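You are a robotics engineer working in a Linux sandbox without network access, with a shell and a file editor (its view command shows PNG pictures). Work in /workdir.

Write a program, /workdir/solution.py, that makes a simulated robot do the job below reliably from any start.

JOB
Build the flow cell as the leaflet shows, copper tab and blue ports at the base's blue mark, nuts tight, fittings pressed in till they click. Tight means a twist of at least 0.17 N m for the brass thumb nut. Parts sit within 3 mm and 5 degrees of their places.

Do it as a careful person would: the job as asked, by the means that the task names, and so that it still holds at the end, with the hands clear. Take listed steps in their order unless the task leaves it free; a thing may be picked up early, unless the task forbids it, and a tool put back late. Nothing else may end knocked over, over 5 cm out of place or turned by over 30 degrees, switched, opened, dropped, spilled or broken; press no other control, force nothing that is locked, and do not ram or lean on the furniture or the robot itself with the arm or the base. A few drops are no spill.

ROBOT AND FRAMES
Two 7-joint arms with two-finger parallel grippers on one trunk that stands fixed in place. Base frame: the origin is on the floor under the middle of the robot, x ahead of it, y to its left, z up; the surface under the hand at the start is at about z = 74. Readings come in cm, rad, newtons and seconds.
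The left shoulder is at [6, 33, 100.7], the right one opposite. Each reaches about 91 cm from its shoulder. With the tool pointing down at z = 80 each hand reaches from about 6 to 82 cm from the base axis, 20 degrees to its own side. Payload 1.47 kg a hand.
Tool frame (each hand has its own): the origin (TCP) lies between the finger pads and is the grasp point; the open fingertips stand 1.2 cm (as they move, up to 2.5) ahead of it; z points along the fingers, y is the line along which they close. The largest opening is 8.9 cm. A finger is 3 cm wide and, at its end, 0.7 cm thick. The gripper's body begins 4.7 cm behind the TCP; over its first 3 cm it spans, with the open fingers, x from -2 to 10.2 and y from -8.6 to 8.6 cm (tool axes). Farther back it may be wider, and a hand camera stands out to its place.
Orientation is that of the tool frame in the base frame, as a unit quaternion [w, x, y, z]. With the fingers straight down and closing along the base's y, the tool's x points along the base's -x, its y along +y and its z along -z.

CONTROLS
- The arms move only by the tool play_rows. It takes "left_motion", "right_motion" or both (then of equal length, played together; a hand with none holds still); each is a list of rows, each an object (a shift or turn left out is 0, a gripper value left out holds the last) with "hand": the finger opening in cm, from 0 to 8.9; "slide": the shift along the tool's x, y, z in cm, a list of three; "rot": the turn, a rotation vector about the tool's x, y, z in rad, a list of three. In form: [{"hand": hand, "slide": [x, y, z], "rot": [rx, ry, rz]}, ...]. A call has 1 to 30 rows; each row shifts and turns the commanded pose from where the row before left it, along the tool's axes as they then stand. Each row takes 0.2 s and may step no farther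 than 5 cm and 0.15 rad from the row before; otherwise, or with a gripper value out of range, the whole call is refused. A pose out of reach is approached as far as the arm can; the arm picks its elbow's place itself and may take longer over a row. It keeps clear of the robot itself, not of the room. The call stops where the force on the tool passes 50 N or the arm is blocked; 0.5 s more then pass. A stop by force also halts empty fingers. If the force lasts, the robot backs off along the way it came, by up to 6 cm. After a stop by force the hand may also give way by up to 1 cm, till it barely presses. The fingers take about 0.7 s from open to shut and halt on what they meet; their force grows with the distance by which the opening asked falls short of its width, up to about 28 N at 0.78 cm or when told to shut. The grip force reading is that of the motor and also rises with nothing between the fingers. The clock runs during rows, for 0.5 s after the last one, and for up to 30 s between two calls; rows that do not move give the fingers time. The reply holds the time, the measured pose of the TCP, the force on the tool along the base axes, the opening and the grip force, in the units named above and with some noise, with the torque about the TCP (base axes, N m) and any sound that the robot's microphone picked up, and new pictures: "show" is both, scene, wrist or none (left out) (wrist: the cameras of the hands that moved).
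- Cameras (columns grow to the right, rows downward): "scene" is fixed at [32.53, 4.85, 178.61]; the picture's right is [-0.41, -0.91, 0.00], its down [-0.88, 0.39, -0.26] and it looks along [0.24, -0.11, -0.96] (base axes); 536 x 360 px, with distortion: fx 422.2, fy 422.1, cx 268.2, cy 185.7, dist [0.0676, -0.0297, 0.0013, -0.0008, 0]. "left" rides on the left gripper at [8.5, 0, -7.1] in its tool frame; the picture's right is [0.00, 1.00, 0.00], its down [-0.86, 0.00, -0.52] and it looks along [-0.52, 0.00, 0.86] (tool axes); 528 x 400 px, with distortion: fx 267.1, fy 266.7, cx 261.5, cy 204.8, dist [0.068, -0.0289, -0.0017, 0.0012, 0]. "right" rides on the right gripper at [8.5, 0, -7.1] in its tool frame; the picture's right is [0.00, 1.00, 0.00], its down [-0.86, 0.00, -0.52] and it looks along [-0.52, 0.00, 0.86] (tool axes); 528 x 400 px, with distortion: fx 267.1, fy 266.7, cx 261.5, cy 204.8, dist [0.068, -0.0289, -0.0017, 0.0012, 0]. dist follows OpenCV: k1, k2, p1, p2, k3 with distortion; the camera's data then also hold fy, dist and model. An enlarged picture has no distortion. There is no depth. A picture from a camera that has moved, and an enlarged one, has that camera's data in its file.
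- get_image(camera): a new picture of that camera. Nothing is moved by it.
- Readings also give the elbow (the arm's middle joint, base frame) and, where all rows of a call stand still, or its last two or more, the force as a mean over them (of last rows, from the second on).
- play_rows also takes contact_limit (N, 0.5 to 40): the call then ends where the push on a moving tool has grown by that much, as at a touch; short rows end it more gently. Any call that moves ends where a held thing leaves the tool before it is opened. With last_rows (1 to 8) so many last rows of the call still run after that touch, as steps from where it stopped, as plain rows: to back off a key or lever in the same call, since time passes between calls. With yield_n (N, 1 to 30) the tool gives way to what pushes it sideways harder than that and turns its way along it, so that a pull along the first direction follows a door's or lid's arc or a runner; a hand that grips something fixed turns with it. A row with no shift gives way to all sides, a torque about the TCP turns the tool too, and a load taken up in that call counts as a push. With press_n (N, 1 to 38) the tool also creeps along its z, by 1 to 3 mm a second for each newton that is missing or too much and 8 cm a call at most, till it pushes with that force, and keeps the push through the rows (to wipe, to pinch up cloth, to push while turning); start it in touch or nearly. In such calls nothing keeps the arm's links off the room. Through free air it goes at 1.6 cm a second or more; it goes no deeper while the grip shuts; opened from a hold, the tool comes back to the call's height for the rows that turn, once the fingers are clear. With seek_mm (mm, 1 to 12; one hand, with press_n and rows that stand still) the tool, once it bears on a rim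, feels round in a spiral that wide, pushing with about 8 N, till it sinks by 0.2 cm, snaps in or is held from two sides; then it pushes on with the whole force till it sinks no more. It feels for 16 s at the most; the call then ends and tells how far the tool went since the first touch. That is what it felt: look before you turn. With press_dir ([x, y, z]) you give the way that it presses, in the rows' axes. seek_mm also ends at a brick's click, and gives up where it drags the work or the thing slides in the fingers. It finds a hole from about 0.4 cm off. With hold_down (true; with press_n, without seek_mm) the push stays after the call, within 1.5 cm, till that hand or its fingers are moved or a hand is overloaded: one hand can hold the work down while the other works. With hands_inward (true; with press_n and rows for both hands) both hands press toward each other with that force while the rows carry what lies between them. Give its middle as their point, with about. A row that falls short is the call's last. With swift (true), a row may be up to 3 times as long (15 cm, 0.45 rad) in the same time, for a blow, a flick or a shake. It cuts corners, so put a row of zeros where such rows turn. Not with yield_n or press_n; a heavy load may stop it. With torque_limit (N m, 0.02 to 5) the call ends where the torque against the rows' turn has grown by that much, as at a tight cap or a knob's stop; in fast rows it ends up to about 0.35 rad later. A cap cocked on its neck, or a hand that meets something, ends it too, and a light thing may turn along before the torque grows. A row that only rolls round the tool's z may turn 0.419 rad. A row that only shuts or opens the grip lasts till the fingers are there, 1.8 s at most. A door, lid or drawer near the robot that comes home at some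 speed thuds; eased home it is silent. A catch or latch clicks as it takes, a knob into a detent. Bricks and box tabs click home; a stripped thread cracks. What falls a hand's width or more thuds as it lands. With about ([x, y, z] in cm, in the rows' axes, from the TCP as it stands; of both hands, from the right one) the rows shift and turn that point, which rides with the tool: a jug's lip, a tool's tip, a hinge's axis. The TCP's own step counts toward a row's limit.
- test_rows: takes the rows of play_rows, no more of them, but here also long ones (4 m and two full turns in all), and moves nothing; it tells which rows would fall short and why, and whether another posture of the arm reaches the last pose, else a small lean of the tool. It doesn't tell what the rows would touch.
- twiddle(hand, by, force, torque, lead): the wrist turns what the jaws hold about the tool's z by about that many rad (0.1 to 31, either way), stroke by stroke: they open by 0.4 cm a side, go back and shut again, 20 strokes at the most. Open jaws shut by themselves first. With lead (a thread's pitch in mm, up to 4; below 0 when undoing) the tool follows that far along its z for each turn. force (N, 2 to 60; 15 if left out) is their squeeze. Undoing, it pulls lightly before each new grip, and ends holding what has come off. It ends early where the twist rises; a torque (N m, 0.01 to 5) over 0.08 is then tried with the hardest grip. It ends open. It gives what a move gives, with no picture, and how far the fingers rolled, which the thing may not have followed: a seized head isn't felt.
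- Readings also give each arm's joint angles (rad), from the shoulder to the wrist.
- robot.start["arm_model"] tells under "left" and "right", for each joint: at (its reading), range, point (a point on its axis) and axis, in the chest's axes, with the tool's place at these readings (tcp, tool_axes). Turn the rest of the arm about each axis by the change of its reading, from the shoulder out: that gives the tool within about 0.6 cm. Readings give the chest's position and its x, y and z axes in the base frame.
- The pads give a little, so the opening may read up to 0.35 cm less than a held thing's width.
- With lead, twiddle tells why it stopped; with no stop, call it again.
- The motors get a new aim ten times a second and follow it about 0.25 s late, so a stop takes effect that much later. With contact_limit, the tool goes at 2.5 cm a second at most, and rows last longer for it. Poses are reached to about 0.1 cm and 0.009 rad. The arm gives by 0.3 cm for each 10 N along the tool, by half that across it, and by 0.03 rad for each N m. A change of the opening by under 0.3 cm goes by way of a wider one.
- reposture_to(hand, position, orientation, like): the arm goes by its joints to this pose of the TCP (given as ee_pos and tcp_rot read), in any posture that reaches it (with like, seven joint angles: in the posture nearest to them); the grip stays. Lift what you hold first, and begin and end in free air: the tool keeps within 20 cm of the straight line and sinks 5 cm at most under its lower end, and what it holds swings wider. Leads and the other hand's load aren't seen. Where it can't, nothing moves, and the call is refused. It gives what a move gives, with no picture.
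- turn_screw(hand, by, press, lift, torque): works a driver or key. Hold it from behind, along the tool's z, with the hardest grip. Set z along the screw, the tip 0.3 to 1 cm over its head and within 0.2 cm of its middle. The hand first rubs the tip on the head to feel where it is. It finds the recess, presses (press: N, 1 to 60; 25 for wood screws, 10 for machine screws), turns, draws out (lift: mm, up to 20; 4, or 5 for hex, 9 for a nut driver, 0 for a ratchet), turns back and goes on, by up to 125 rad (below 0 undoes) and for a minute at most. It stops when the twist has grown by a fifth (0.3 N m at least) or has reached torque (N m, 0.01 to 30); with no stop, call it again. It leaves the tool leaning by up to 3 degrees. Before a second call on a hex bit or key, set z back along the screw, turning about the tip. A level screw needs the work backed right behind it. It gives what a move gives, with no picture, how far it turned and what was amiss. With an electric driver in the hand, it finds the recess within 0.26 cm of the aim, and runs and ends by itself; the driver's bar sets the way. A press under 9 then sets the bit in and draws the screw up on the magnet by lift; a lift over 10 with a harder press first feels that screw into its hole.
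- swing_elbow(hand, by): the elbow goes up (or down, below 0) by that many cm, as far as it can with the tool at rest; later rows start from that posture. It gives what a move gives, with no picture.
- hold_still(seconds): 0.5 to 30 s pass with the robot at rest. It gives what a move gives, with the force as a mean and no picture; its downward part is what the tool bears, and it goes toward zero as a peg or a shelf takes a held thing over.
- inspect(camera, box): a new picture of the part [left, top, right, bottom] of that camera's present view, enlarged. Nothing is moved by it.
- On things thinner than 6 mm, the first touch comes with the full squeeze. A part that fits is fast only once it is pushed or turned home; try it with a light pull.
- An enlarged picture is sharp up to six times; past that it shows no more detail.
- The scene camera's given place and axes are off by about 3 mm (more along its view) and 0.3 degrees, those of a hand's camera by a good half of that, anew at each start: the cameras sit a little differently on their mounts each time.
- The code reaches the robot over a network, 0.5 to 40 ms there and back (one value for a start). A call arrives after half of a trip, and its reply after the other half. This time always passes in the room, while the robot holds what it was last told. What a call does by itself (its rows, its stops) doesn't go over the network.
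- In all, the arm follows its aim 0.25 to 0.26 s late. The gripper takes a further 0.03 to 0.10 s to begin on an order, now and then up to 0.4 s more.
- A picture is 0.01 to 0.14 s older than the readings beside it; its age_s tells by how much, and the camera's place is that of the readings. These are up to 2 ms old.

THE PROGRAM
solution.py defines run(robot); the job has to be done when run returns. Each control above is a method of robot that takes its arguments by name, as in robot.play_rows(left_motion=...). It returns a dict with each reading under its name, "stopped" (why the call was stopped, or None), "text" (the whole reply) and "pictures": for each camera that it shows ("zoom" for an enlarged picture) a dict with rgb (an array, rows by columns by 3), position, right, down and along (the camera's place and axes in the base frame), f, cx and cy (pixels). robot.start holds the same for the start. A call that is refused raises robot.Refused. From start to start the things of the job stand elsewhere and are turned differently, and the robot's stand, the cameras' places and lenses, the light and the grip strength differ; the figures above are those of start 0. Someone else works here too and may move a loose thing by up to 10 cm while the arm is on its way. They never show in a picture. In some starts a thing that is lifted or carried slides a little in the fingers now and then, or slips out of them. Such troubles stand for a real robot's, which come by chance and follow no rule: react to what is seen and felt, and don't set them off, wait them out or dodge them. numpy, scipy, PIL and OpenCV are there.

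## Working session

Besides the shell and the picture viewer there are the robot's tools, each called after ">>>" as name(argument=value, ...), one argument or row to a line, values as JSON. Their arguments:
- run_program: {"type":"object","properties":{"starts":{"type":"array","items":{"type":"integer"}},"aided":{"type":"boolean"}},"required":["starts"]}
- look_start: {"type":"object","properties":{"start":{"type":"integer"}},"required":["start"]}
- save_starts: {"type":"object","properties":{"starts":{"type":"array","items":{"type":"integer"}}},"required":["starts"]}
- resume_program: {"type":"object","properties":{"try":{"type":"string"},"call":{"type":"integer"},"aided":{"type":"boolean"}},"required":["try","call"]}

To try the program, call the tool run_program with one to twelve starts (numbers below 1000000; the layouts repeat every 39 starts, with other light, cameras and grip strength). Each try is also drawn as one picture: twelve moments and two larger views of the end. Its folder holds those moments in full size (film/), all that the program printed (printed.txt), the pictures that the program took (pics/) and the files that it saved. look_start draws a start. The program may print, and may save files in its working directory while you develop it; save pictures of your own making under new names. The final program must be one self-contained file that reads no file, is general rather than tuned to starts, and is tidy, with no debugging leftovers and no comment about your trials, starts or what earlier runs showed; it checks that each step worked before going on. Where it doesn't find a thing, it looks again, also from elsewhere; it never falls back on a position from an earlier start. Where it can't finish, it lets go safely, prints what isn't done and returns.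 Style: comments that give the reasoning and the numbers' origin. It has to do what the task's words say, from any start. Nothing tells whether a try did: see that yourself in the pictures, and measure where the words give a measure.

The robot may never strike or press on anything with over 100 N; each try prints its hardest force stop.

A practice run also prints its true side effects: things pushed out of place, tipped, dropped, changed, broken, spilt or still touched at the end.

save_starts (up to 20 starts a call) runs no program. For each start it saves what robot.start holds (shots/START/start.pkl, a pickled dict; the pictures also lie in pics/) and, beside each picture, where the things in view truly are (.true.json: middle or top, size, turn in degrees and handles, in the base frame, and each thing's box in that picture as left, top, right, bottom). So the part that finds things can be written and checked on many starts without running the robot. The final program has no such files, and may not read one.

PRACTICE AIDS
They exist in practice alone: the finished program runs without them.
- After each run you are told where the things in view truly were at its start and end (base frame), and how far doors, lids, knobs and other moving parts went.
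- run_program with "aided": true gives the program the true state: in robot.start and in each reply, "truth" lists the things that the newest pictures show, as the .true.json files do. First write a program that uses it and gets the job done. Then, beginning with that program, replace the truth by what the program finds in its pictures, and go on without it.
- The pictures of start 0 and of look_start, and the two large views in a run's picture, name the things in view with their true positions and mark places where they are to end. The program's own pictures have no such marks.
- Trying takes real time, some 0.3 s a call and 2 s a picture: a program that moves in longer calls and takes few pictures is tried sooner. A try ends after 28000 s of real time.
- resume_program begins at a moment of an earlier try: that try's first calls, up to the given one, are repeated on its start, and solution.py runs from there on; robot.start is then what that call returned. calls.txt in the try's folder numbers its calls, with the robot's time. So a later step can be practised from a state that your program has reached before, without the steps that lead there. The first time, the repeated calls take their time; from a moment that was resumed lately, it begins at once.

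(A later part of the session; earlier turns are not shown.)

```bash
cd /workdir; cat src/p1_shapes.py src/p2_vision.py
```

```text
"""Builds the flow cell that the leaflet shows.

The right hand does the assembly; the left hand only brings parts that the right one cannot
reach.  Parts are found by fitting models of their edges to the hand cameras' pictures: roughly
in a survey from above, exactly from close by before each grasp, and once more in the fingers.
Lengths are in cm, angles in rad, forces in N; poses are 4 x 4 matrices in the base frame.
"""
import functools
import itertools
import re

import cv2
import numpy as np
from scipy import fft, ndimage
from scipy.spatial.transform import Rotation

TABLE = 74.0
DEG = np.pi / 180


class Trouble(Exception):
    """A step did not work out; the text says what was seen or felt."""


class Refusal(Trouble):
    """The robot did not take an order, and nothing has moved."""


# ---------------------------------------------------------------------------------------------
# Poses
# ---------------------------------------------------------------------------------------------

def pose(x=0.0, y=0.0, z=0.0, yaw=0.0):
    c, s = np.cos(yaw), np.sin(yaw)
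    return np.array([[c, -s, 0, x], [s, c, 0, y], [0, 0, 1, z], [0, 0, 0, 1.0]])


def step(shift=(0, 0, 0), turn=(0, 0, 0)):
    """The pose made of a shift and a rotation vector."""
    T = pose(*shift)
    T[:3, :3] = cv2.Rodrigues(np.asarray(turn, float))[0]
    return T


def inverse(T):
    return np.linalg.inv(T)


def place(T, points):
    return np.asarray(points, float) @ T[:3, :3].T + T[:3, 3]


def difference(A, B):
    """Shift and rotation vector that lead from pose A to pose B, in A's axes."""
    D = inverse(A) @ B
    return np.r_[D[:3, 3], Rotation.from_matrix(D[:3, :3]).as_rotvec()]


def heading(T):
    return np.arctan2(T[1, 0], T[0, 0])


def tilt(T):
    return np.arccos(np.clip(T[2, 2], -1, 1))


def apart(A, B):
    """Distance of two poses as seen from above."""
    return np.linalg.norm(A[:2, 3] - B[:2, 3])


def raised(T, dz):
    return pose(z=dz) @ T


def wrap(angle, period=2 * np.pi):
    return (angle + period / 2) % period - period / 2


# ---------------------------------------------------------------------------------------------
# Shapes.  All sizes were measured in enlarged hand-camera pictures.  A shape's origin is the
# middle of its foot; x runs along its length, from the blue end to the red end.
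# ---------------------------------------------------------------------------------------------

UP = np.array([0, 0, 1.0])


def rectangle(length, width, x=0.0):
    a, b = length / 2, width / 2
    return [(x - a, -b), (x + a, -b), (x + a, b), (x - a, b)]


def circle(radius, x=0.0, y=0.0, corners=16):
    angles = np.arange(corners) * 2 * np.pi / corners
    reach = radius / np.cos(np.pi / corners)  # so that the sides' middles lie on the circle
    return np.c_[x + reach * np.cos(angles), y + reach * np.sin(angles)]


class Shape:
    """The edges that a camera can see of a thing, and the blocks that it fills."""

    def __init__(self):
        self.edges = np.zeros((0, 4, 3))  # point, direction and the normals of its two faces
        self.posts = []                   # x, y, bottom z and radius, top z and radius
        self.blocks = []                  # pose of the middle, half sizes, radius of the corners

    def rim(self, corners, z, face=1, spacing=0.3):
        """The edge of a top (face=1) or bottom face; corners go anticlockwise round the solid."""
        corners = np.c_[corners, np.full(len(corners), z)]
        for a, b in zip(corners, np.roll(corners, -1, axis=0)):
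            length = np.linalg.norm(b - a)
            along, count = (b - a) / length, max(1, int(length / spacing))
            rows = [[a + (b - a) * (i + 0.5) / count, along, face * UP, np.cross(along, UP)]
                    for i in range(count)]
            self.edges = np.r_[self.edges, rows]
        return self

    def hole(self, corners, z):
        return self.rim(corners[::-1], z)

    def block(self, middle, size, rounded=0.0):
        self.blocks.append((pose(*middle), np.array(size) / 2, rounded))
        return self

    def slab(self, length, width, bottom, top, x=0.0, spacing=0.3):
        corners = rectangle(length, width, x)
        self.rim(corners, top, 1, spacing).rim(corners, bottom, -1, 2 * spacing)
        return self.block((x, 0, (bottom + top) / 2), (length, width, top - bottom))

    def post(self, x, y, bottom, top, radius, top_radius=None, corners=16):
        top_radius = top_radius or radius
        self.posts.append((x, y, bottom, radius, top, top_radius))
        self.rim(circle(top_radius, x, y, corners), top)
        return self.block((x, y, (bottom + top) / 2), (2 * radius, 2 * radius, top - bottom), radius)

    def blocks_at(self, T):
        return [(T @ B, half, rounded) for B, half, rounded in self.blocks]

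    def seen_from(self, eye):
        """Points and directions of the edges that face an eye (given in the shape's frame)."""
        points, along = self.edges[:, 0], self.edges[:, 1]
        facing = np.einsum('nfk,nk->nf', self.edges[:, 2:], eye - points).max(axis=1) > 0
        points, along = [points[facing]], [along[facing]]
        for x, y, z0, r0, z1, r1 in self.posts:
            bearing = np.arctan2(eye[1] - y, eye[0] - x)
            spread = np.arccos(min(1, r0 / (np.hypot(eye[0] - x, eye[1] - y) + 1e-9)))
            share = np.arange(0.15, z1 - z0, 0.3)[:, None] / (z1 - z0)
            for side in (bearing - spread, bearing + spread):
                out = np.array([np.cos(side), np.sin(side), 0])
                a, b = [x, y, z0] + r0 * out, [x, y, z1] + r1 * out
                points.append(a + share * (b - a))
                along.append(np.tile((b - a) / np.linalg.norm(b - a), (len(share), 1)))
        return np.concatenate(points), np.concatenate(along)


PLATE, WINDOW, FELT_LENGTH = (7.4, 5.0), (4.2, 3.2), 4.0
PINS = [(-3.0, 0.0), (3.0, 0.0)]
RODS = [(-4.6, -3.0), (4.6, 3.0), (4.6, -3.0), (-4.6, 3.0)]  # crosswise, to clamp evenly
PORTS = [('red', 1.45, -1.5), ('red', 1.45, 1.5), ('blue', -1.45, -1.5), ('blue', -1.45, 1.5)]
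BASE_TOP, PAD_TOP, PIN_TOP, ROD_TOP = 1.6, 2.0, 6.6, 8.3
BODY = (0.9, 2.4, 0.66)  # a fitting's knurled body: bottom, top, radius; the spigot is below it
HOLDER_TOP, HOLDER_HOLES = 1.6, (-6.75, -2.25, 2.25, 6.75)
RAIL_TOP = 1.5


def plate_shape(thickness, window=False, tab=0):
    shape = Shape().slab(*PLATE, 0, thickness)
    for x, y in PINS:
        shape.hole(circle(0.31, x, y, 10), thickness)
    if window:
        shape.hole(rectangle(*WINDOW), thickness)
    if tab:
        shape.slab(2.4, 1.6, 0, thickness, x=tab * 4.9)
    return shape


def base_shape():
    shape = Shape().slab(12.0, 8.4, 0, BASE_TOP).slab(*PLATE, BASE_TOP, PAD_TOP)
    for x, y in RODS:
        shape.post(x, y, BASE_TOP, ROD_TOP, 0.3, corners=8)
    for x, y in PINS:
        shape.post(x, y, PAD_TOP, PIN_TOP - 0.4, 0.25, corners=4)
    return shape


def end_plate_shape():
    half = [(-6, -4.2), (-3.5, -4.2), (-3.5, -2.7), (3.5, -2.7), (3.5, -4.2), (6, -4.2)]
    corners = half + [(-x, -y) for x, y in half]
    shape = Shape().rim(corners, 1.4).rim(corners, 0, -1, 0.6).block((0, 0, 0.7), (12, 5.4, 1.4))
    for x in (-4.75, 4.75):
        shape.block((x, 0, 0.7), (2.5, 8.4, 1.4))
    for x, y in RODS:
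        shape.hole(circle(0.37, x, y, 10), 1.4)
    for _, x, y in PORTS:
        shape.hole(circle(1.04, x, y), 1.4).hole(circle(0.525, x, y, 10), 1.4)
    return shape


def nut_shape():
    shape = Shape().post(0, 0, 0, 1.6, 1.23, corners=32).rim(circle(1.23, corners=24), 0, -1)
    return shape.hole(circle(0.33, corners=24), 1.6)


def fitting_shape():
    bottom, top, radius = BODY
    shape = Shape().post(0, 0, bottom, top, radius).rim(circle(radius), bottom, -1)
    shape.post(0, 0, 0, bottom, 0.3, corners=4).rim(circle(0.3, corners=12), 0, -1)
    return shape.post(0, 0, 2.9, 3.6, 0.28, 0.17).block((0, 0, 2.65), (0.4, 0.4, 0.5), 0.2)


def holder_shape():
    shape = Shape().slab(17.0, 4.0, 0, HOLDER_TOP)
    for x in HOLDER_HOLES:
        shape.hole(circle(0.37, x, 0, 8), HOLDER_TOP)
    return shape


def slot_shape():
    """The piece of the ribbed board under one plate: two rails on a thin sheet."""
    shape = Shape().block((0, 0, 0.25), (10.4, 8.4, 0.5))
    for x in (-2.4, 2.4):
        shape.block((x, 0, RAIL_TOP / 2), (0.4, 8.4, RAIL_TOP))
    return shape


def leaflet_shape(lean=34 * DEG, width=42.0, height=33.0):
    """A board that leans back from its foot, which runs along y."""
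    sheet = Shape().rim(rectangle(height, width, height / 2), 0, 1, 0.7)
    sheet.block((height / 2, 0, -0.4), (height, width, 0.8))
    T = step(turn=(0, lean - np.pi / 2, 0))
    sheet.edges, sheet.blocks = sheet.edges @ T[:3, :3].T, sheet.blocks_at(T)
    return sheet


def apparatus_shape():
    """The row of boxes left of the parts board, known by its end box.  Bottles and tanks stand
    on it, and hoses lie before it."""
    shape = Shape().slab(10.3, 6.8, 1.3, 8.9).block((0, 36.6, 4.45), (10.3, 80, 8.9))
    shape.block((0.7, 0, 8.5), (3, 6.8, 17)).block((2, 44.5, 12), (14, 80, 24))
    return shape.block((-12, 36.6, 0.7), (34, 80, 1.4))


class Kind:
    """A sort of thing.  width: between the faces by which it is held; tips: how far over its foot
    the fingertips end then; period: the turn after which it is the same again (0 if round)."""

    def __init__(self, name, shape, height, width=None, tips=None, period=np.pi, middle=None, colour=None):
        self.name, self.shape, self.height, self.width, self.tips = name, shape, height, width, tips
        self.period, self.middle, self.colour = period, middle or height / 2, colour

    def alike(self, T):
        """The poses that are as good as T."""
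        turns = np.arange(0, 2 * np.pi - 1e-6, self.period or 15 * DEG)
        return [T @ pose(yaw=turn) for turn in turns]


# The tips stay just clear of the base under the first plate, of the gasket round the felt, and
# of the end plate under a nut; on a fitting they are high enough to open beside its neighbours.
BASE = Kind('base', base_shape(), BASE_TOP, 6.5, 3.2, 2 * np.pi)  # held by its two pins
COPPER = Kind('copper cathode', plate_shape(0.3, tab=-1), 0.3, 5.0, -0.33, 2 * np.pi)
ANODE = Kind('titanium anode', plate_shape(0.3, tab=1), 0.3, 5.0, -0.33, 2 * np.pi)
GASKET = Kind('gasket', plate_shape(0.3, window=True), 0.3, 5.0, -0.33)
MEMBRANE = Kind('membrane', plate_shape(0.3, window=True), 0.3, 5.0, -0.33)
FRAME = Kind('flow frame', plate_shape(0.8, window=True), 0.8, 5.0, 0.05)
BLANK = Kind('plate', plate_shape(0.3), 0.3)  # what those five have in common
FELT = Kind('felt pad', Shape().slab(FELT_LENGTH, 3.0, 0, 1.0, spacing=0.15), 1.0, 3.0, 0.48, middle=0.75)
END_PLATE = Kind('end plate', end_plate_shape(), 1.4, 5.4, 0.2, 2 * np.pi)
NUT = Kind('thumb nut', nut_shape(), 1.6, 2.45, 0.3, 0, colour='brass')
FITTINGS = {colour: Kind(colour + ' fitting', fitting_shape(), 3.6, 1.27, 1.5, 0, 1.65, colour)
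            for colour in ('red', 'blue')}
HOLDER = Kind('fitting holder', holder_shape(), HOLDER_TOP)
SLOT = Kind('place on the parts board', slot_shape(), RAIL_TOP)
LEAFLET = Kind('leaflet', leaflet_shape(), 0.0)
WALL = Kind('wall', Shape().block((0, -20, 40), (400, 40, 200)), 0.0)
APPARATUS = Kind('apparatus', apparatus_shape(), 8.9)
PLATES, SMALL = (COPPER, ANODE, GASKET, MEMBRANE, FRAME), (FELT, NUT, *FITTINGS.values())

# Steps 2 to 12 of the leaflet, each with the height of its foot over the base's foot.
LAYERS = [(COPPER, 2.0), (GASKET, 2.3), (FELT, 2.3), (FRAME, 2.6), (GASKET, 3.39),
          (MEMBRANE, 3.68), (GASKET, 3.98), (FRAME, 4.27), (GASKET, 5.06), (ANODE, 5.35),
          (END_PLATE, 5.63)]
CELL_TOP = LAYERS[-1][1] + END_PLATE.height


class Thing:
    def __init__(self, kind, T, score=1.0):
        self.kind, self.T, self.score = kind, T, score

    def blocks(self):
        return self.kind.shape.blocks_at(self.T)

    def middle(self):
        return place(self.T, (0, 0, self.kind.middle))


# ---------------------------------------------------------------------------------------------
# The gripper, in its tool frame (measured in pictures from the other hand's camera)
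# ---------------------------------------------------------------------------------------------

def finger_tip(opening):
    """How far the fingertips stand ahead of the TCP."""
    return float(np.interp(opening, [0, 1.2, 2.5, 5, 7, 8.9], [2.45, 2.5, 2.5, 2.28, 1.87, 1.22]))


def finger_shape(opening):
    """Each finger is a pad plate with a rib on its back, and two links that lead to the body."""
    a, tip, shape = opening / 2, finger_tip(opening), Shape()
    for side in (-1, 1):
        shape.block((0, side * (a + 0.35), tip - 1.95), (3.0, 0.7, 3.9))
        shape.block((0, side * (a + 0.98), tip - 2.4), (1.5, 0.56, 3.0))
        shape.block((0, side * (a + 1.0), tip - 5.2), (2.8, 1.8, 2.8))
        shape.block((0, side * (a + 3.1), tip - 7.3), (1.4, 3.2, 4.0))
    return shape


# ---------------------------------------------------------------------------------------------
# Pictures and the fitting of shapes to them
# ---------------------------------------------------------------------------------------------

def sample(image, pixels):
    """Bilinear values of an image at an array of (column, row) pairs; 0 outside."""
    grid = np.asarray(pixels, np.float32).reshape(-1, np.shape(pixels)[-2], 2)
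    values = cv2.remap(image, grid, None, cv2.INTER_LINEAR)
    return values.reshape(np.shape(pixels)[:-1] + image.shape[2:])


def edge_field(image):
    """The squared colour gradient as a vector of doubled angle, so that polarity drops out."""
    gx = cv2.Sobel(image, cv2.CV_32F, 1, 0, scale=1 / 8)
    gy = cv2.Sobel(image, cv2.CV_32F, 0, 1, scale=1 / 8)
    return np.dstack([(gx * gx - gy * gy).mean(axis=2), (2 * gx * gy).mean(axis=2)])


def is_hidden(points, eye, blocks):
    """Which points have a block between them and the eye."""
    hidden = np.zeros(len(points), bool)
    for B, half, rounded in blocks:
        # Shrunk a little, so that a block does not hide its own edges.
        half = half - 0.04 - 0.3 * rounded * np.array([1, 1, 0])
        start = (points - B[:3, 3]) @ B[:3, :3]
        ray = (eye - points) @ B[:3, :3] + 1e-9
        a, b = (-half - start) / ray, (half - start) / ray
        enter, leave = np.minimum(a, b).max(axis=1), np.maximum(a, b).min(axis=1)
        hidden |= (enter < leave) & (leave > 0) & (enter < 1)
    return hidden


class View:
    """An enlarged (and hence undistorted) picture of a hand camera."""

    def __init__(self, picture, mount, hand_blocks):
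        self.rgb = cv2.GaussianBlur(picture['rgb'].astype(np.float32), (0, 0), 0.7)
        self.field = edge_field(self.rgb)
        self.f, self.centre = picture['f'], np.array([picture['cx'], picture['cy']])
        self.size = np.array(self.rgb.shape[1::-1])
        self.given = pose(*picture['position'])
        self.given[:3, :3] = np.array([picture[k] for k in ('right', 'down', 'along')]).T
        self.hand_blocks = hand_blocks
        self.set_mount(mount)

    def set_mount(self, mount):
        """mount: how the camera really sits, relative to the pose that comes with the picture."""
        self.T = self.given @ mount
        self.eye = self.T[:3, 3]

    def local(self, points):
        return (np.asarray(points, float) - self.eye) @ self.T[:3, :3]

    def pixels(self, points):
        X = self.local(points)
        return self.centre + self.f * X[..., :2] / np.maximum(X[..., 2:], 1e-3)

    def on_level(self, pixels, z):
        """Where the rays through some pixels meet the level z."""
        xy = (np.asarray(pixels, float) - self.centre) / self.f
        rays = np.concatenate([xy, np.ones_like(xy[..., :1])], axis=-1) @ self.T[:3, :3].T
        return self.eye + rays * (z - self.eye[2]) / rays[..., 2:]

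    def frames(self, points, margin=3):
        pixels = self.pixels(points)
        return ((pixels >= margin) & (pixels < self.size - margin)).all(axis=-1)

    def shows(self, points, blocks=()):
        points = np.atleast_2d(points)
        return self.frames(points) & ~is_hidden(points, self.eye, self.hand_blocks + list(blocks))

    def colour(self, points, blocks=()):
        """The median colour at those points that are in view, or None."""
        points = points[self.shows(points, blocks)]
        return np.median(sample(self.rgb, self.pixels(points)), axis=0) if len(points) else None


class Probe:
    """The edge strength along the normals of a shape's visible edges, in one picture, and how far
    each edge moves along its normal when the shape or the camera moves."""

    def __init__(self, view, shape, T, blocks, spread):
        points, along = shape.seen_from(place(inverse(T), view.eye))
        keep = view.shows(place(T, points), shape.blocks_at(T) + list(blocks))
        self.count = int(keep.sum())
        if not self.count:
            return
        points, along = points[keep], along[keep] @ T[:3, :3].T
        world = place(T, points)
        pixels = view.pixels(world)
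        normal = (view.pixels(world + 0.01 * along) - pixels) @ [[0, 1], [-1, 0]]
        normal /= np.linalg.norm(normal, axis=1, keepdims=True) + 1e-9
        X = view.local(world)
        self.scale = view.f / X[:, 2]  # pixels per cm
        slope = self.scale[:, None] * np.c_[normal, -(normal * X[:, :2]).sum(axis=1) / X[:, 2]]
        own = slope @ view.T[:3, :3].T @ T[:3, :3]
        self.by_pose = np.c_[own, np.cross(points, own)]
        self.by_mount = -np.c_[slope, np.cross(X, slope)]
        self.blur = np.linalg.norm(self.by_pose * spread, axis=1).mean()
        reach = int(min(2.5 * self.blur + 4, 150))
        self.offsets = np.arange(-reach, reach + 1.0)
        field = sample(view.field, pixels[:, None] + self.offsets[:, None] * normal[:, None])
        doubled = np.c_[normal[:, 0] ** 2 - normal[:, 1] ** 2, 2 * normal.prod(axis=1)]
        strength = np.sqrt(np.maximum((field * doubled[:, None]).sum(axis=2), 0))
        before, here, after = strength[:, :-2], strength[:, 1:-1], strength[:, 2:]
        self.offsets = self.offsets[1:-1]
        # Grain makes gradients of up to about 1 level a pixel; from 5 on an edge counts in full.
        self.peaks = np.where((here > before) & (here >= after), np.clip((here - 1) / 4, 0, 1), 0)
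        self.exact = self.offsets + 0.5 * (after - before) / np.maximum(2 * here - before - after, 1e-6)

    def reward(self, moves):
        """How well the edges would be met after each of these changes of the pose."""
        width = 0.25 * self.blur + 0.7
        kernel = -0.5 * (np.arange(-int(3 * width), int(3 * width) + 1) / width) ** 2
        near = np.exp(ndimage.grey_dilation(np.log(self.peaks + 1e-6), structure=kernel[None]))
        index = np.rint(self.by_pose @ moves.T - self.offsets[0]).astype(int)
        return np.take_along_axis(near, np.clip(index, 0, near.shape[1] - 1), axis=1).sum(axis=0)

    def matches(self):
        """Each edge's distance to the picture's edge that goes with it, and the trust in that."""
        width = np.maximum(0.035 * self.scale, 1.0)[:, None]
        trust = self.peaks * np.exp(-0.5 * (self.exact / width) ** 2)
        best = trust.argmax(axis=1)[:, None]
        return [np.take_along_axis(a, best, axis=1)[:, 0] for a in (self.exact, trust)]


def level_spread(shift, turn):
    """The uncertainty of a pose that is known to be level at a known height."""
    return np.array([shift, shift, 0, 0, 0, turn])


def probes_of(views, shape, T, blocks, spread):
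    probes = [Probe(view, shape, T, blocks, spread) for view in views]
    return [probe for probe in probes if probe.count >= 8]


def fit(views, shape, T, spread, blocks=()):
    """The pose near T at which a shape's edges best meet those in the pictures, and the share of
    its visible edges that is found there.  spread: how far T may be off, as three shifts and
    three turns in its own axes.  blocks: other things that may hide it."""
    spread = np.asarray(spread, float)
    draws = np.r_[np.zeros((1, 6)), np.random.default_rng(0).normal(size=(1500, 6))]
    moved = np.zeros(6)
    for shrink in 0.5 ** np.arange(6):  # a random search that narrows round by round
        probes = probes_of(views, shape, T, blocks, shrink * spread)
        if not probes:
            return T, 0.0
        moves = draws * spread * shrink
        reward = sum(p.reward(moves) for p in probes) / sum(p.count for p in probes)
        best = moves[np.argmax(reward - 0.003 * (((moved + moves) / (spread + 1e-9)) ** 2).sum(axis=1))]
        T, moved = T @ step(best[:3], best[3:]), moved + best
        if max(p.blur for p in probes) < 1.5:
            break
    for _ in range(3):  # least squares for the last fraction of a pixel
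        probes = probes_of(views, shape, T, blocks, np.zeros(6))
        if not probes:
            return T, 0.0
        miss, trust = map(np.concatenate, zip(*(p.matches() for p in probes)))
        J = np.concatenate([p.by_pose for p in probes]) * spread
        # Neighbouring samples share their errors, so about ten of them count as one.
        change = spread * np.linalg.solve(J.T @ (J * trust[:, None]) + 10 * np.eye(6),
                                          J.T @ (miss * trust) - 10 * moved / (spread + 1e-9))
        T, moved = T @ step(change[:3], change[3:]), moved + change
    return T, float(trust.mean())


def evidence(views, shape, T, blocks=()):
    """The share of a shape's visible edges that the pictures show at just this pose."""
    trust = [probe.matches()[1] for probe in probes_of(views, shape, T, blocks, np.zeros(6))]
    return float(np.concatenate(trust).mean()) if trust else 0.0


def fit_mount(views, shape, T, mount):
    """Fits a level thing's pose and the camera's mount together, from views of several sides."""
    # Each view alone tells where the thing seems to be; the mount has to explain the differences.
    seeming = [fit([view], shape, T, [0.25, 0.25, 0.15, 0, 0, 0.02])[0] for view in views]
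    prior = np.r_[level_spread(1.0, 0.1), [0.15] * 3, [0.003] * 3]
    moved = np.r_[np.zeros(6), difference(np.eye(4), mount)]
    for turn in range(5):
        rows, misses, trusts = [], [], []
        for view, S in zip(views, seeming):
            at = S if turn == 0 else T
            for probe in probes_of([view], shape, at, (), np.zeros(6)):
                miss, trust = probe.matches()
                rows.append(np.c_[probe.by_pose, probe.by_mount] * prior)
                misses.append(miss + probe.by_pose @ difference(T, at))
                trusts.append(trust)
        J, miss, trust = map(np.concatenate, (rows, misses, trusts))
        change = prior * np.linalg.solve(J.T @ (J * trust[:, None]) + 10 * np.eye(12),
                                         J.T @ (miss * trust) - 10 * moved / (prior + 1e-9))
        moved += change
        T, mount = T @ step(change[:3], change[3:6]), mount @ step(change[6:9], change[9:])
        for view in views:
            view.set_mount(mount)
    return T, mount, float(trust.mean())


class TopView:
    """The edges of several pictures, laid over each other on one level and seen from above.
    What lies on that level adds up; what lies above or below it is smeared out."""

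    def __init__(self, views, z, region, cell):
        self.corner, self.z, self.cell = np.array(region[::2], float), z, cell
        x, y = np.meshgrid(np.arange(*region[:2], cell), np.arange(*region[2:], cell))
        grid = np.dstack([x, y, np.full_like(x, z)])
        total, count = np.zeros(x.shape, complex), np.zeros(x.shape)
        for view in views:
            valid = view.frames(grid, margin=4)
            field = edge_field(sample(view.rgb, view.pixels(grid))) @ [1, 1j]
            total += valid * field / (np.abs(field) + 4.0 ** 2)  # saturates from 4 levels a cell
            count += valid
        self.shape = x.shape
        self.padded = [fft.next_fast_len(n + 160) for n in x.shape]
        self.spectrum = fft.fft2((total / np.maximum(count, 1)).astype(np.complex64), self.padded)

    def search(self, edges, yaws, least, apart_by):
        """Poses (best first) at which these edges meet the pictures' with a score over least."""
        best, best_yaw = np.full(self.shape, -1.0), np.zeros(self.shape)
        for yaw in yaws:
            R = pose(yaw=yaw)[:2, :2]
            cells = np.rint(edges[:, 0, :2] @ R.T / self.cell).astype(int)
            template = np.zeros(self.padded, np.complex64)
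            np.add.at(template, (cells[:, 1], cells[:, 0]), -(edges[:, 1, :2] @ R.T @ [1, 1j]) ** 2)
            score = fft.ifft2(self.spectrum * fft.fft2(template).conj()).real / len(edges)
            score = score[:self.shape[0], :self.shape[1]]
            best_yaw[score > best] = yaw
            best = np.maximum(best, score)
        peaks = (best > least) & (best == ndimage.maximum_filter(best, int(2 * apart_by / self.cell)))
        found = sorted(zip(best[peaks], *np.nonzero(peaks)), reverse=True)
        return [(pose(*(self.corner + self.cell * np.array([col, row])), self.z, best_yaw[row, col]), score)
                for score, row, col in found]
```

```bash
cd /workdir; cat src/p3_finding.py src/p5_plan.py
```

```text
# ---------------------------------------------------------------------------------------------
# Finding the things
# ---------------------------------------------------------------------------------------------

WORK_AREA = (27, 98, -62, 31)  # the bench from its front edge to the leaflet, wall to yellow tape


def blocks_of(things):
    return [block for thing in things for block in thing.blocks()]


def patch(x, y, z, size=(0.3, 0.3, 0)):
    """A small grid of points at which to take a colour."""
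    return np.array([x, y, z]) + np.array(list(itertools.product((-1, 0, 1), repeat=3))) * size


def is_coloured(rgb, name):
    """Colours are relative to the grey of the bench, so that light and colour cast drop out.
    Each bound lies about midway between what the coloured parts and the grey ones measure."""
    r, g, b = np.moveaxis(rgb, -1, 0)
    if name == 'red':
        return (r > 1.6 * g) & (r > 1.6 * b) & (g < 1.25 * b) & (r > 0.25)
    if name == 'blue':
        return (b > 1.6 * r) & (b > 1.35 * g) & (b > 0.25)
    if name == 'brass':
        return (r > 2.0 * b) & (g > 1.5 * b) & (r > 0.25)
    return r > 1.3 * b  # orange, even where it glares


def silhouette(view, blocks, corner, size, fine=3):
    """The share of each pixel of a part of the picture that some blocks would cover."""
    angles = (np.arange(12) + 0.5) * np.pi / 6
    around = np.c_[np.cos(angles), np.sin(angles)]
    image = np.zeros((size * fine, size * fine), np.uint8)
    for B, half, rounded in blocks:
        ring = np.sign(around) * (half[:2] - rounded) + rounded * around
        points = np.concatenate([np.c_[ring, np.full(12, z)] for z in (-half[2], half[2])])
        pixels = (view.pixels(place(B, points)) - corner + 0.5) * fine - 0.5
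        cv2.fillConvexPoly(image, cv2.convexHull(np.rint(pixels).astype(np.int32)), 255)
    return cv2.resize(image, (size, size), interpolation=cv2.INTER_AREA) / 255


def lying(kind, x, y, floor, yaw):
    """The pose of a round thing on its side, with the middle of its body over x, y."""
    return pose(x, y, floor + kind.width / 2, yaw) @ step(turn=(0, np.pi / 2, 0)) @ pose(z=-kind.middle)


class Finder:
    """Finds things in a set of pictures.  What it has found hides and excludes what it seeks next."""

    def __init__(self, views, grey, known=()):
        self.views, self.grey, self.known = views, grey, list(known)

    def colour(self, points):
        """Glare only adds light, so the darkest of the views shows a thing's own colour best."""
        seen = [view.colour(points, blocks_of(self.known)) for view in self.views]
        return min((rgb / self.grey for rgb in seen if rgb is not None), key=sum, default=np.ones(3))

    def is_taken(self, point):
        """Whether a point lies in or under something that is already known."""
        return is_hidden(patch(*point), point + 100 * UP, blocks_of(self.known)).any()

    def keep(self, things, wanted):
        """Takes the best of these things, as many of each kind as are wanted and one a place."""
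        kept, wanted = [], list(wanted)
        for thing in sorted(things, key=lambda thing: -thing.score):
            if thing.kind in wanted and not self.is_taken(thing.middle()):
                wanted.remove(thing.kind)
                kept.append(thing)
                self.known.append(thing)
        return kept

    def fitted(self, kind, T, spread):
        return Thing(kind, *fit(self.views, kind.shape, T, spread, blocks_of(self.known)))

    def level_things(self, kind, foot, most, region=WORK_AREA):
        """Things with the outline of one kind that stand level, with their foot at a given height."""
        edges = kind.shape.edges
        edges = edges[(np.abs(edges[:, 0, 2] - kind.height - 0.2) < 0.25) & (edges[:, 2, 2] > 0)]
        size = np.linalg.norm(edges[:, 0, :2], axis=1).max()
        cell = max(0.14, size / 32)
        top = TopView(self.views, foot + kind.height, region, cell)
        tops = [T for T, _ in top.search(edges, np.arange(0, np.pi, 2 * cell / size), 0.33, size / 2)
                if not self.is_taken(T[:3, 3] - 0.15 * UP)]
        things = [self.fitted(kind, raised(T, -kind.height), level_spread(0.25, 0.04)) for T in tops[:most]]
        return [thing for thing in things if thing.score > 0.4]

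    def foot_lines(self, length, yaw, region):
        """Long straight edges on the bench, nearest first; the others lie on what stands there."""
        edges = Shape().rim([(0, -length / 2), (0, length / 2)], 0).edges
        top = TopView(self.views, TABLE + 0.2, region, 0.2)
        lines = top.search(edges, yaw + np.arange(-12, 12.1, 0.5) * DEG, 0.3, 0.3)
        lines = lines and top.search(edges, [heading(lines[0][0])], 0.7 * lines[0][1], 0.3)
        return sorted((T for T, _ in lines), key=lambda T: T[:2, 3] @ T[:2, 0])

    def wall(self):
        lines = self.foot_lines(30, -np.pi / 2, (30, 80, -72, -42))
        return [Thing(WALL, T @ pose(yaw=np.pi / 2)) for T in lines[:1]]

    def leaflet(self):
        # The foot line says little about where the board ends, so several places along it are tried.
        boards = [self.fitted(LEAFLET, T @ pose(y=along), [0.5, 3, 0.2, 0, 0.05, 0.01])
                  for T in self.foot_lines(42, 0, (70, 98, -50, 36))[:2] for along in (-12, -6, 0, 6, 12)]
        for board in boards:  # a board whose end is out of view has explained less
            points = place(board.T, LEAFLET.shape.edges[:, 0])
            board.score *= np.any([view.frames(points) for view in self.views], axis=0).mean() ** 0.5
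        return boards

    def apparatus(self):
        boxes = self.level_things(APPARATUS, TABLE, 8, (60, 100, 12, 48))
        for box in boxes:
            box.T = box.T @ pose(yaw=np.pi * (box.T[0, 0] < 0))
        return [box for box in boxes if box.score > 0.6 and box.T[0, 0] > 0.95]  # it faces the robot

    def end_plates(self, foot):
        def rings(T):
            return sum(is_coloured(self.colour(place(T, np.c_[circle(0.78, x, y), [1.4] * 16])), name)
                       for name, x, y in PORTS)

        return [Thing(END_PLATE, T, thing.score) for thing in self.level_things(END_PLATE, foot, 4)
                for T in (thing.T, thing.T @ pose(yaw=np.pi)) if rings(T) >= 2]

    def shown(self, corners, T):
        """How well the pictures show a rim on a thin plate's top."""
        return evidence(self.views, Shape().rim(corners, 0.3), T, blocks_of(self.known))

    def with_tab(self, kind, T):
        """T or its half turn, whichever puts the kind's tab where the pictures show one."""
        tab = rectangle(2.4, 1.6, -4.9 if kind is COPPER else 4.9)
        return max((T, T @ pose(yaw=np.pi)), key=lambda T: self.shown(tab, T))

    def sort_plate(self, T):
        """Tells the five sorts of plate apart by colour and window."""
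        corners = [patch(x, y, 0.3) for x in (-2.9, 2.9) for y in (-1.5, 1.5)]
        rgb = self.colour(place(T, np.concatenate(corners)))
        if rgb.mean() < 0.8:  # gaskets measure up to 0.6 of the bench's grey, the others 1.1 or more
            return GASKET
        if self.shown(rectangle(*WINDOW), T) > 0.3:
            return MEMBRANE if is_coloured(rgb, 'orange') else FRAME
        return COPPER if is_coloured(rgb, 'orange') else ANODE

    def plates(self, foot):
        found = []
        for thickness in (0.3, 0.8):  # a frame's top lies higher than that of the others
            for blank in self.level_things(BLANK, foot + thickness - 0.3, 14):
                kind = self.sort_plate(blank.T)
                if kind.height == thickness:
                    T = self.with_tab(kind, blank.T) if kind in (COPPER, ANODE) else blank.T
                    found.append(self.fitted(kind, raised(T, 0.3 - thickness), level_spread(0.15, 0.02)))
        return [plate for plate in found if plate.score > 0.42]

    def felts(self, foot):
        def is_dark(pad):
            spots = [patch(x, y, 1.0) for x in (-1.2, 0, 1.2) for y in (-0.8, 0.8)]
            return max(self.colour(place(pad.T, spot)).mean() for spot in spots) < 0.8

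        return [pad for pad in self.level_things(FELT, foot, 12) if is_dark(pad)]

    def floor_under(self, x, y):
        """The top of what a small thing would rest on at this place."""
        tops = [B[2, 3] + half[2] for B, half, _ in blocks_of(self.known)
                if (np.abs(place(inverse(B), (x, y, TABLE))[:2]) < half[:2]).all() and B[2, 3] < TABLE + 3]
        return max(tops, default=TABLE)

    def postures(self, kind, view, pixel):
        """The ways in which a round thing may stand and lie so that its middle shows at a pixel."""
        floor = self.floor_under(*view.on_level(pixel, TABLE + 2)[:2])
        middle = kind.middle + 0.15 * (kind is not NUT)  # the barb draws the colour's middle up
        standing = pose(*view.on_level(pixel, floor + middle)[:2], floor)
        for holder in (thing for thing in self.known if thing.kind is HOLDER and kind is not NUT):
            foot = TABLE + HOLDER_TOP - BODY[0]
            T = pose(*view.on_level(pixel, foot + middle)[:2], foot)
            if min(apart(T, holder.T @ pose(x)) for x in HOLDER_HOLES) < 0.8:
                standing = T
        x, y, _ = view.on_level(pixel, floor + kind.width / 2)
        return standing, [lying(kind, x, y, floor, yaw) @ pose(z=kind.middle - middle)
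                          for yaw in np.arange(18) * 20 * DEG]

    def overlap(self, kind, T, masks):
        """How well the coloured part of a round thing covers the patches of its colour."""
        blocks = [(T @ B, half, rounded) for B, half, rounded in kind.shape.blocks if B[2, 3] > 0.6]
        middle, shares = place(T, (0, 0, kind.middle)), []
        for view, mask in zip(self.views, masks):
            if view.shows(patch(*middle, (1, 1, 0)), blocks_of(self.known)).mean() > 0.85:
                scale = view.f / view.local(middle)[2]
                size, centre = 2 * int(2.4 * scale) + 1, np.rint(view.pixels(middle))
                model = silhouette(view, blocks, centre - size // 2, size)
                near = cv2.dilate(model, np.ones((int(0.9 * scale) | 1,) * 2))  # not its neighbours
                seen = cv2.getRectSubPix(mask, (size, size), tuple(centre)) * near + 1e-6
                # Views disagree by a few mm, so the outlines are compared with their middles joined.
                shift = np.subtract(ndimage.center_of_mass(model), ndimage.center_of_mass(seen))
                seen = ndimage.shift(seen, shift, order=1)
                share = np.minimum(model, seen).sum() / np.maximum(model, seen).sum()
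                shares.append(share * np.exp(-shift @ shift / scale ** 2))
        return np.mean(shares) if shares else 0.0

    def round_thing(self, kind, view, pixel, masks):
        """The posture that best explains a patch of colour, by its edges and its outline."""
        standing, on_side = self.postures(kind, view, pixel)
        on_side = max(on_side, key=lambda T: self.overlap(kind, T, masks))
        choices = [self.fitted(kind, standing, level_spread(0.2, 0)),
                   self.fitted(kind, on_side, [0, 0.2, 0.2, 0.1, 0, 0])]
        for thing in choices:
            thing.score = np.sqrt(thing.score) * self.overlap(kind, thing.T, masks)
        return max(choices, key=lambda thing: thing.score)

    def round_things(self, kind):
        """Nuts or fittings, upright or on their side, found by their colour."""
        masks = [is_coloured(view.rgb / self.grey, kind.colour).astype(np.uint8) for view in self.views]
        solid = blocks_of(thing for thing in self.known if thing.kind not in (HOLDER, SLOT))
        found = []
        for view, mask in zip(self.views, masks):
            _, _, sizes, centres = cv2.connectedComponentsWithStats(mask)
            for area, pixel in zip(sizes[1:, cv2.CC_STAT_AREA], centres[1:]):
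                point = view.on_level(pixel, TABLE + 1.2)
                area = area * (view.local(point)[2] / view.f / kind.width) ** 2
                if 0.4 < area < 3.5 and point[1] < WORK_AREA[3] and view.shows(point, solid)[0]:
                    found.append(self.round_thing(kind, view, pixel, masks))
        return [thing for thing in found if thing.score > 0.38]

    def again(self, thing, spread):
        """A thing fitted anew near its last pose."""
        new = self.fitted(thing.kind, thing.T, spread * np.array([1, 1, 1, 1, 1, thing.kind.period > 0]))
        if thing.kind in (COPPER, ANODE):
            new.T = self.with_tab(thing.kind, new.T)
        return new

    def blue_mark(self, T):
        """How clearly the base's label shows with its blue patch at the -x end of this pose, or
        None if the side that would bear it is not seen."""
        blocks, contrasts = BASE.shape.blocks_at(T) + blocks_of(self.known), []
        for view in self.views:
            eye = place(inverse(T), view.eye)
            ends = [view.colour(place(T, patch(x, -4.22, 1.05, (0.5, 0, 0.15))), blocks) for x in (-4.7, 4.7)]
            if -4.2 - eye[1] > 0.25 * eye[2] and all(rgb is not None for rgb in ends):
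                blue, red = ((b - r) / (b + r + 0.05) for r, _, b in ends / self.grey)
                contrasts.append(min(blue, -red))
        return max(contrasts, default=None)


# ---------------------------------------------------------------------------------------------
# Choosing grasps
# ---------------------------------------------------------------------------------------------

# Pitches of the tool in degrees.  A pitched tool reaches up to 14 cm farther.  A thing taken
# lying at 55 degrees is upright at 35 degrees the other way, with the hand just off the bench.
DIRECT, FETCH, STAND_UP = (0, 8), (0, 8, 16, 24, 32, 45), (55,)
UPRIGHT_REACH = 69.5  # from the shoulder, with the fingers straight down and some bend in the elbow


def span(kind, hold):
    """The width between the fingers of a thing that lies in the tool as hold says."""
    return FELT_LENGTH if kind is FELT and abs(hold[1, 0]) > 0.7 else kind.width


def opening_for(kind, hold, letting_go=False):
    """The least opening that allows for the errors of a picture, or that frees the thing."""
    return span(kind, hold) + ((0.55 if kind.width < 2 else 1.0) if letting_go else 0.8)


def is_lying(thing):
    return tilt(thing.T) > 45 * DEG


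def grasp_pose(point, lowest, yaw, pitch, width):
    """The tool pose with the fingertips' lowest corner at a given height, at which the pads
    meet a thing on a level line that has a given point for its middle."""
    tip, lean, depth = finger_tip(width), abs(pitch) + 1e-9, point[2] - lowest
    behind = min(depth * np.tan(lean), 3.9)
    ahead = min(depth / np.tan(lean), 3.0 / np.cos(lean) - behind)
    along = np.copysign(1, pitch) * (tip * np.sin(lean) - 1.5 * np.cos(lean) + (ahead - behind) / 2)
    z = lowest + tip * np.cos(lean) + 1.5 * np.sin(lean)
    return pose(point[0], point[1], z, yaw) @ pose(x=-along) @ tool(0, pitch)


def grasps(thing, pitch):
    """The grasps of a thing with the tool pitched by that much, either way."""
    kind, middle = thing.kind, thing.middle()
    if is_lying(thing):
        axis = np.arctan2(thing.T[1, 2], thing.T[0, 2])
        points, lowest, yaws = [middle], middle[2] - kind.width / 2 + 0.1, [axis, axis + np.pi]
        if pitch < STAND_UP[0] * DEG:  # off its middle, for the fingers to pass something
            points += [middle + along * thing.T[:3, 2] for along in (-0.8, 0.8)]
    else:
        lowest = thing.T[2, 3] + kind.tips - 0.3 * (kind.tips > 1 and pitch > 0)
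        points, lowest = [place(thing.T, (0, 0, max(kind.middle, kind.tips + 0.4)))], max(lowest, TABLE + 0.02)
        between = np.pi / 2 if kind is FELT else np.pi if kind.period else 15 * DEG
        yaws = heading(thing.T) + np.arange(0, 2 * np.pi - 1e-6, between)
        if kind in PLATES and pitch > 20 * DEG:  # off their middle, for the hand to pass something
            points += [place(thing.T, (x, 0, kind.middle)) for x in (-1.2, 1.2)]
    return [grasp_pose(point, lowest, yaw, lean, kind.width)
            for point in points for yaw in yaws for lean in {pitch, -pitch}]


def nearer_place(base, reach, fixtures, parts):
    """Where to draw the base for reach(pose) to be small enough: not far, not turned by much,
    touching nothing on the way, and leaving the parts round it room for the fingers."""
    outline, choices = box_points(BASE.shape.blocks[:1], 0.6), []

    def gaps(T, things):
        return np.array([distances(place(T, outline), thing.blocks(), 4.0).min() for thing in things])

    least = np.minimum(gaps(base, fixtures + parts) - 0.05, 1.0)
    for length, bearing, turn in itertools.product(np.arange(0.5, 4.3, 0.4), np.arange(120, 285, 15) * DEG,
                                                   np.arange(-24, 25, 8) * DEG):
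        way = [pose(share * length * np.cos(bearing), share * length * np.sin(bearing)) @ base
               @ pose(yaw=share * turn) for share in (0.33, 0.67, 1)]
        if reach(way[-1]) < UPRIGHT_REACH and all((gaps(T, fixtures + parts) > least).all() for T in way):
            choices.append((0.3 * length + abs(turn) + ((4.0 - gaps(way[-1], parts)) ** 2).sum(), way[-1]))
    if not choices:
        raise Trouble('the base is out of reach and there is no room to draw it nearer')
    return min(choices, key=lambda choice: choice[0])[1]


class Planner:
    """Finds ways to take a thing and put it elsewhere, among the other things as they now stand."""

    def __init__(self, others, margin=0.15):
        self.blocks, self.margin, self.rated = blocks_of(others), margin, {}

    def rate(self, arm, T, opening):
        """What it costs to come down on a tool pose from the height of travel (infinite where that
        cannot be done), and the joint angles up there."""
        key = arm.name, (T.round(2) + 0.0).tobytes(), opening
        if key not in self.rated:
            self.rated[key] = np.inf, None
            gap = hand_gap(T, opening, self.blocks)
            if gap > self.margin and all(hand_gap(raised(T, dz), opening, self.blocks) > self.margin
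                                         for dz in (1, 2.5, 5, 9)):
                angles = arm.posture([at_height(T, max(TRAVEL, T[2, 3])), T], self.blocks)
                if angles is not None:
                    cost = 2 * max(0, 1 - gap) + 0.3 * abs(angles[2]) + 0.1 * angles[6] ** 2
                    self.rated[key] = cost, angles
        return self.rated[key]

    def put(self, arm, kind, hold, targets):
        """The best of some targets for a thing that lies in the tool as hold says, or None."""
        def cost(target):
            return self.rate(arm, target @ inverse(hold), opening_for(kind, hold, letting_go=True))[0]

        best = min(targets, key=cost)
        return best if cost(best) < np.inf else None

    def transfer(self, thing, targets, arms, pitches):
        """An arm and a grasp that can bring a thing to one of the targets, or None."""
        for pitch, arm in itertools.product(pitches, arms):
            rated = [(self.rate(arm, T, opening_for(thing.kind, inverse(T) @ thing.T))[0], T)
                     for T in grasps(thing, pitch * DEG)]
            for cost, T in sorted(rated, key=lambda pair: pair[0]):
                if cost < np.inf and self.put(arm, thing.kind, inverse(T) @ thing.T, targets) is not None:
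                    return arm, T
        return None

    def free_places(self, thing, slots):
        """Where a thing can be set down upright with room round it, nearest first."""
        kind = thing.kind
        turns = [pose(), pose(yaw=np.pi)] if kind.period > np.pi else [pose()]
        bench = [pose(x, y, TABLE) @ turn for x in range(36, 68, 4) for y in range(-40, 21, 4) for turn in turns]
        rails = [raised(slot.T, RAIL_TOP) @ turn for slot in slots if kind in PLATES for turn in turns]
        outline = box_points(kind.shape.blocks, 0.8)
        size = np.linalg.norm(outline[:, :2], axis=1).max()
        for T in sorted(rails, key=lambda T: apart(T, thing.T)):
            if distances(place(raised(T, 0.25), outline), self.blocks).min() > 0.2:
                yield T
        for T in sorted(bench, key=lambda T: apart(T, thing.T)):
            if distances(place(T, [(0, 0, 0.5), (0, 0, 3)]), self.blocks, 12.0).min() > size + 3:
                yield T

    def detour(self, thing, targets, slots, arms):
        """An arm, a grasp and the poses at which to set a thing down, so that the first of the
        arms can go on from there; or None."""
        kind = thing.kind
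        places = (T for T in self.free_places(thing, slots)
                  if apart(T, thing.T) > 2 or is_lying(thing)
                  if self.transfer(Thing(kind, T), targets, arms[:1], [0]))
        for T in itertools.islice(places, 8):
            way = self.transfer(thing, kind.alike(T), arms, STAND_UP if is_lying(thing) else FETCH)
            if way:
                return *way, kind.alike(T)
            if is_lying(thing):  # first lay it where there is room to get behind it
                for yaw in np.array([180, 225, 135, 270, 90]) * DEG:
                    laid = lying(kind, *T[:2, 3], TABLE, yaw)
                    way = (self.transfer(Thing(kind, laid), kind.alike(T), arms[:1], STAND_UP)
                           and self.transfer(thing, [laid], arms, FETCH))
                    if way:
                        return *way, [laid]
        return None
```

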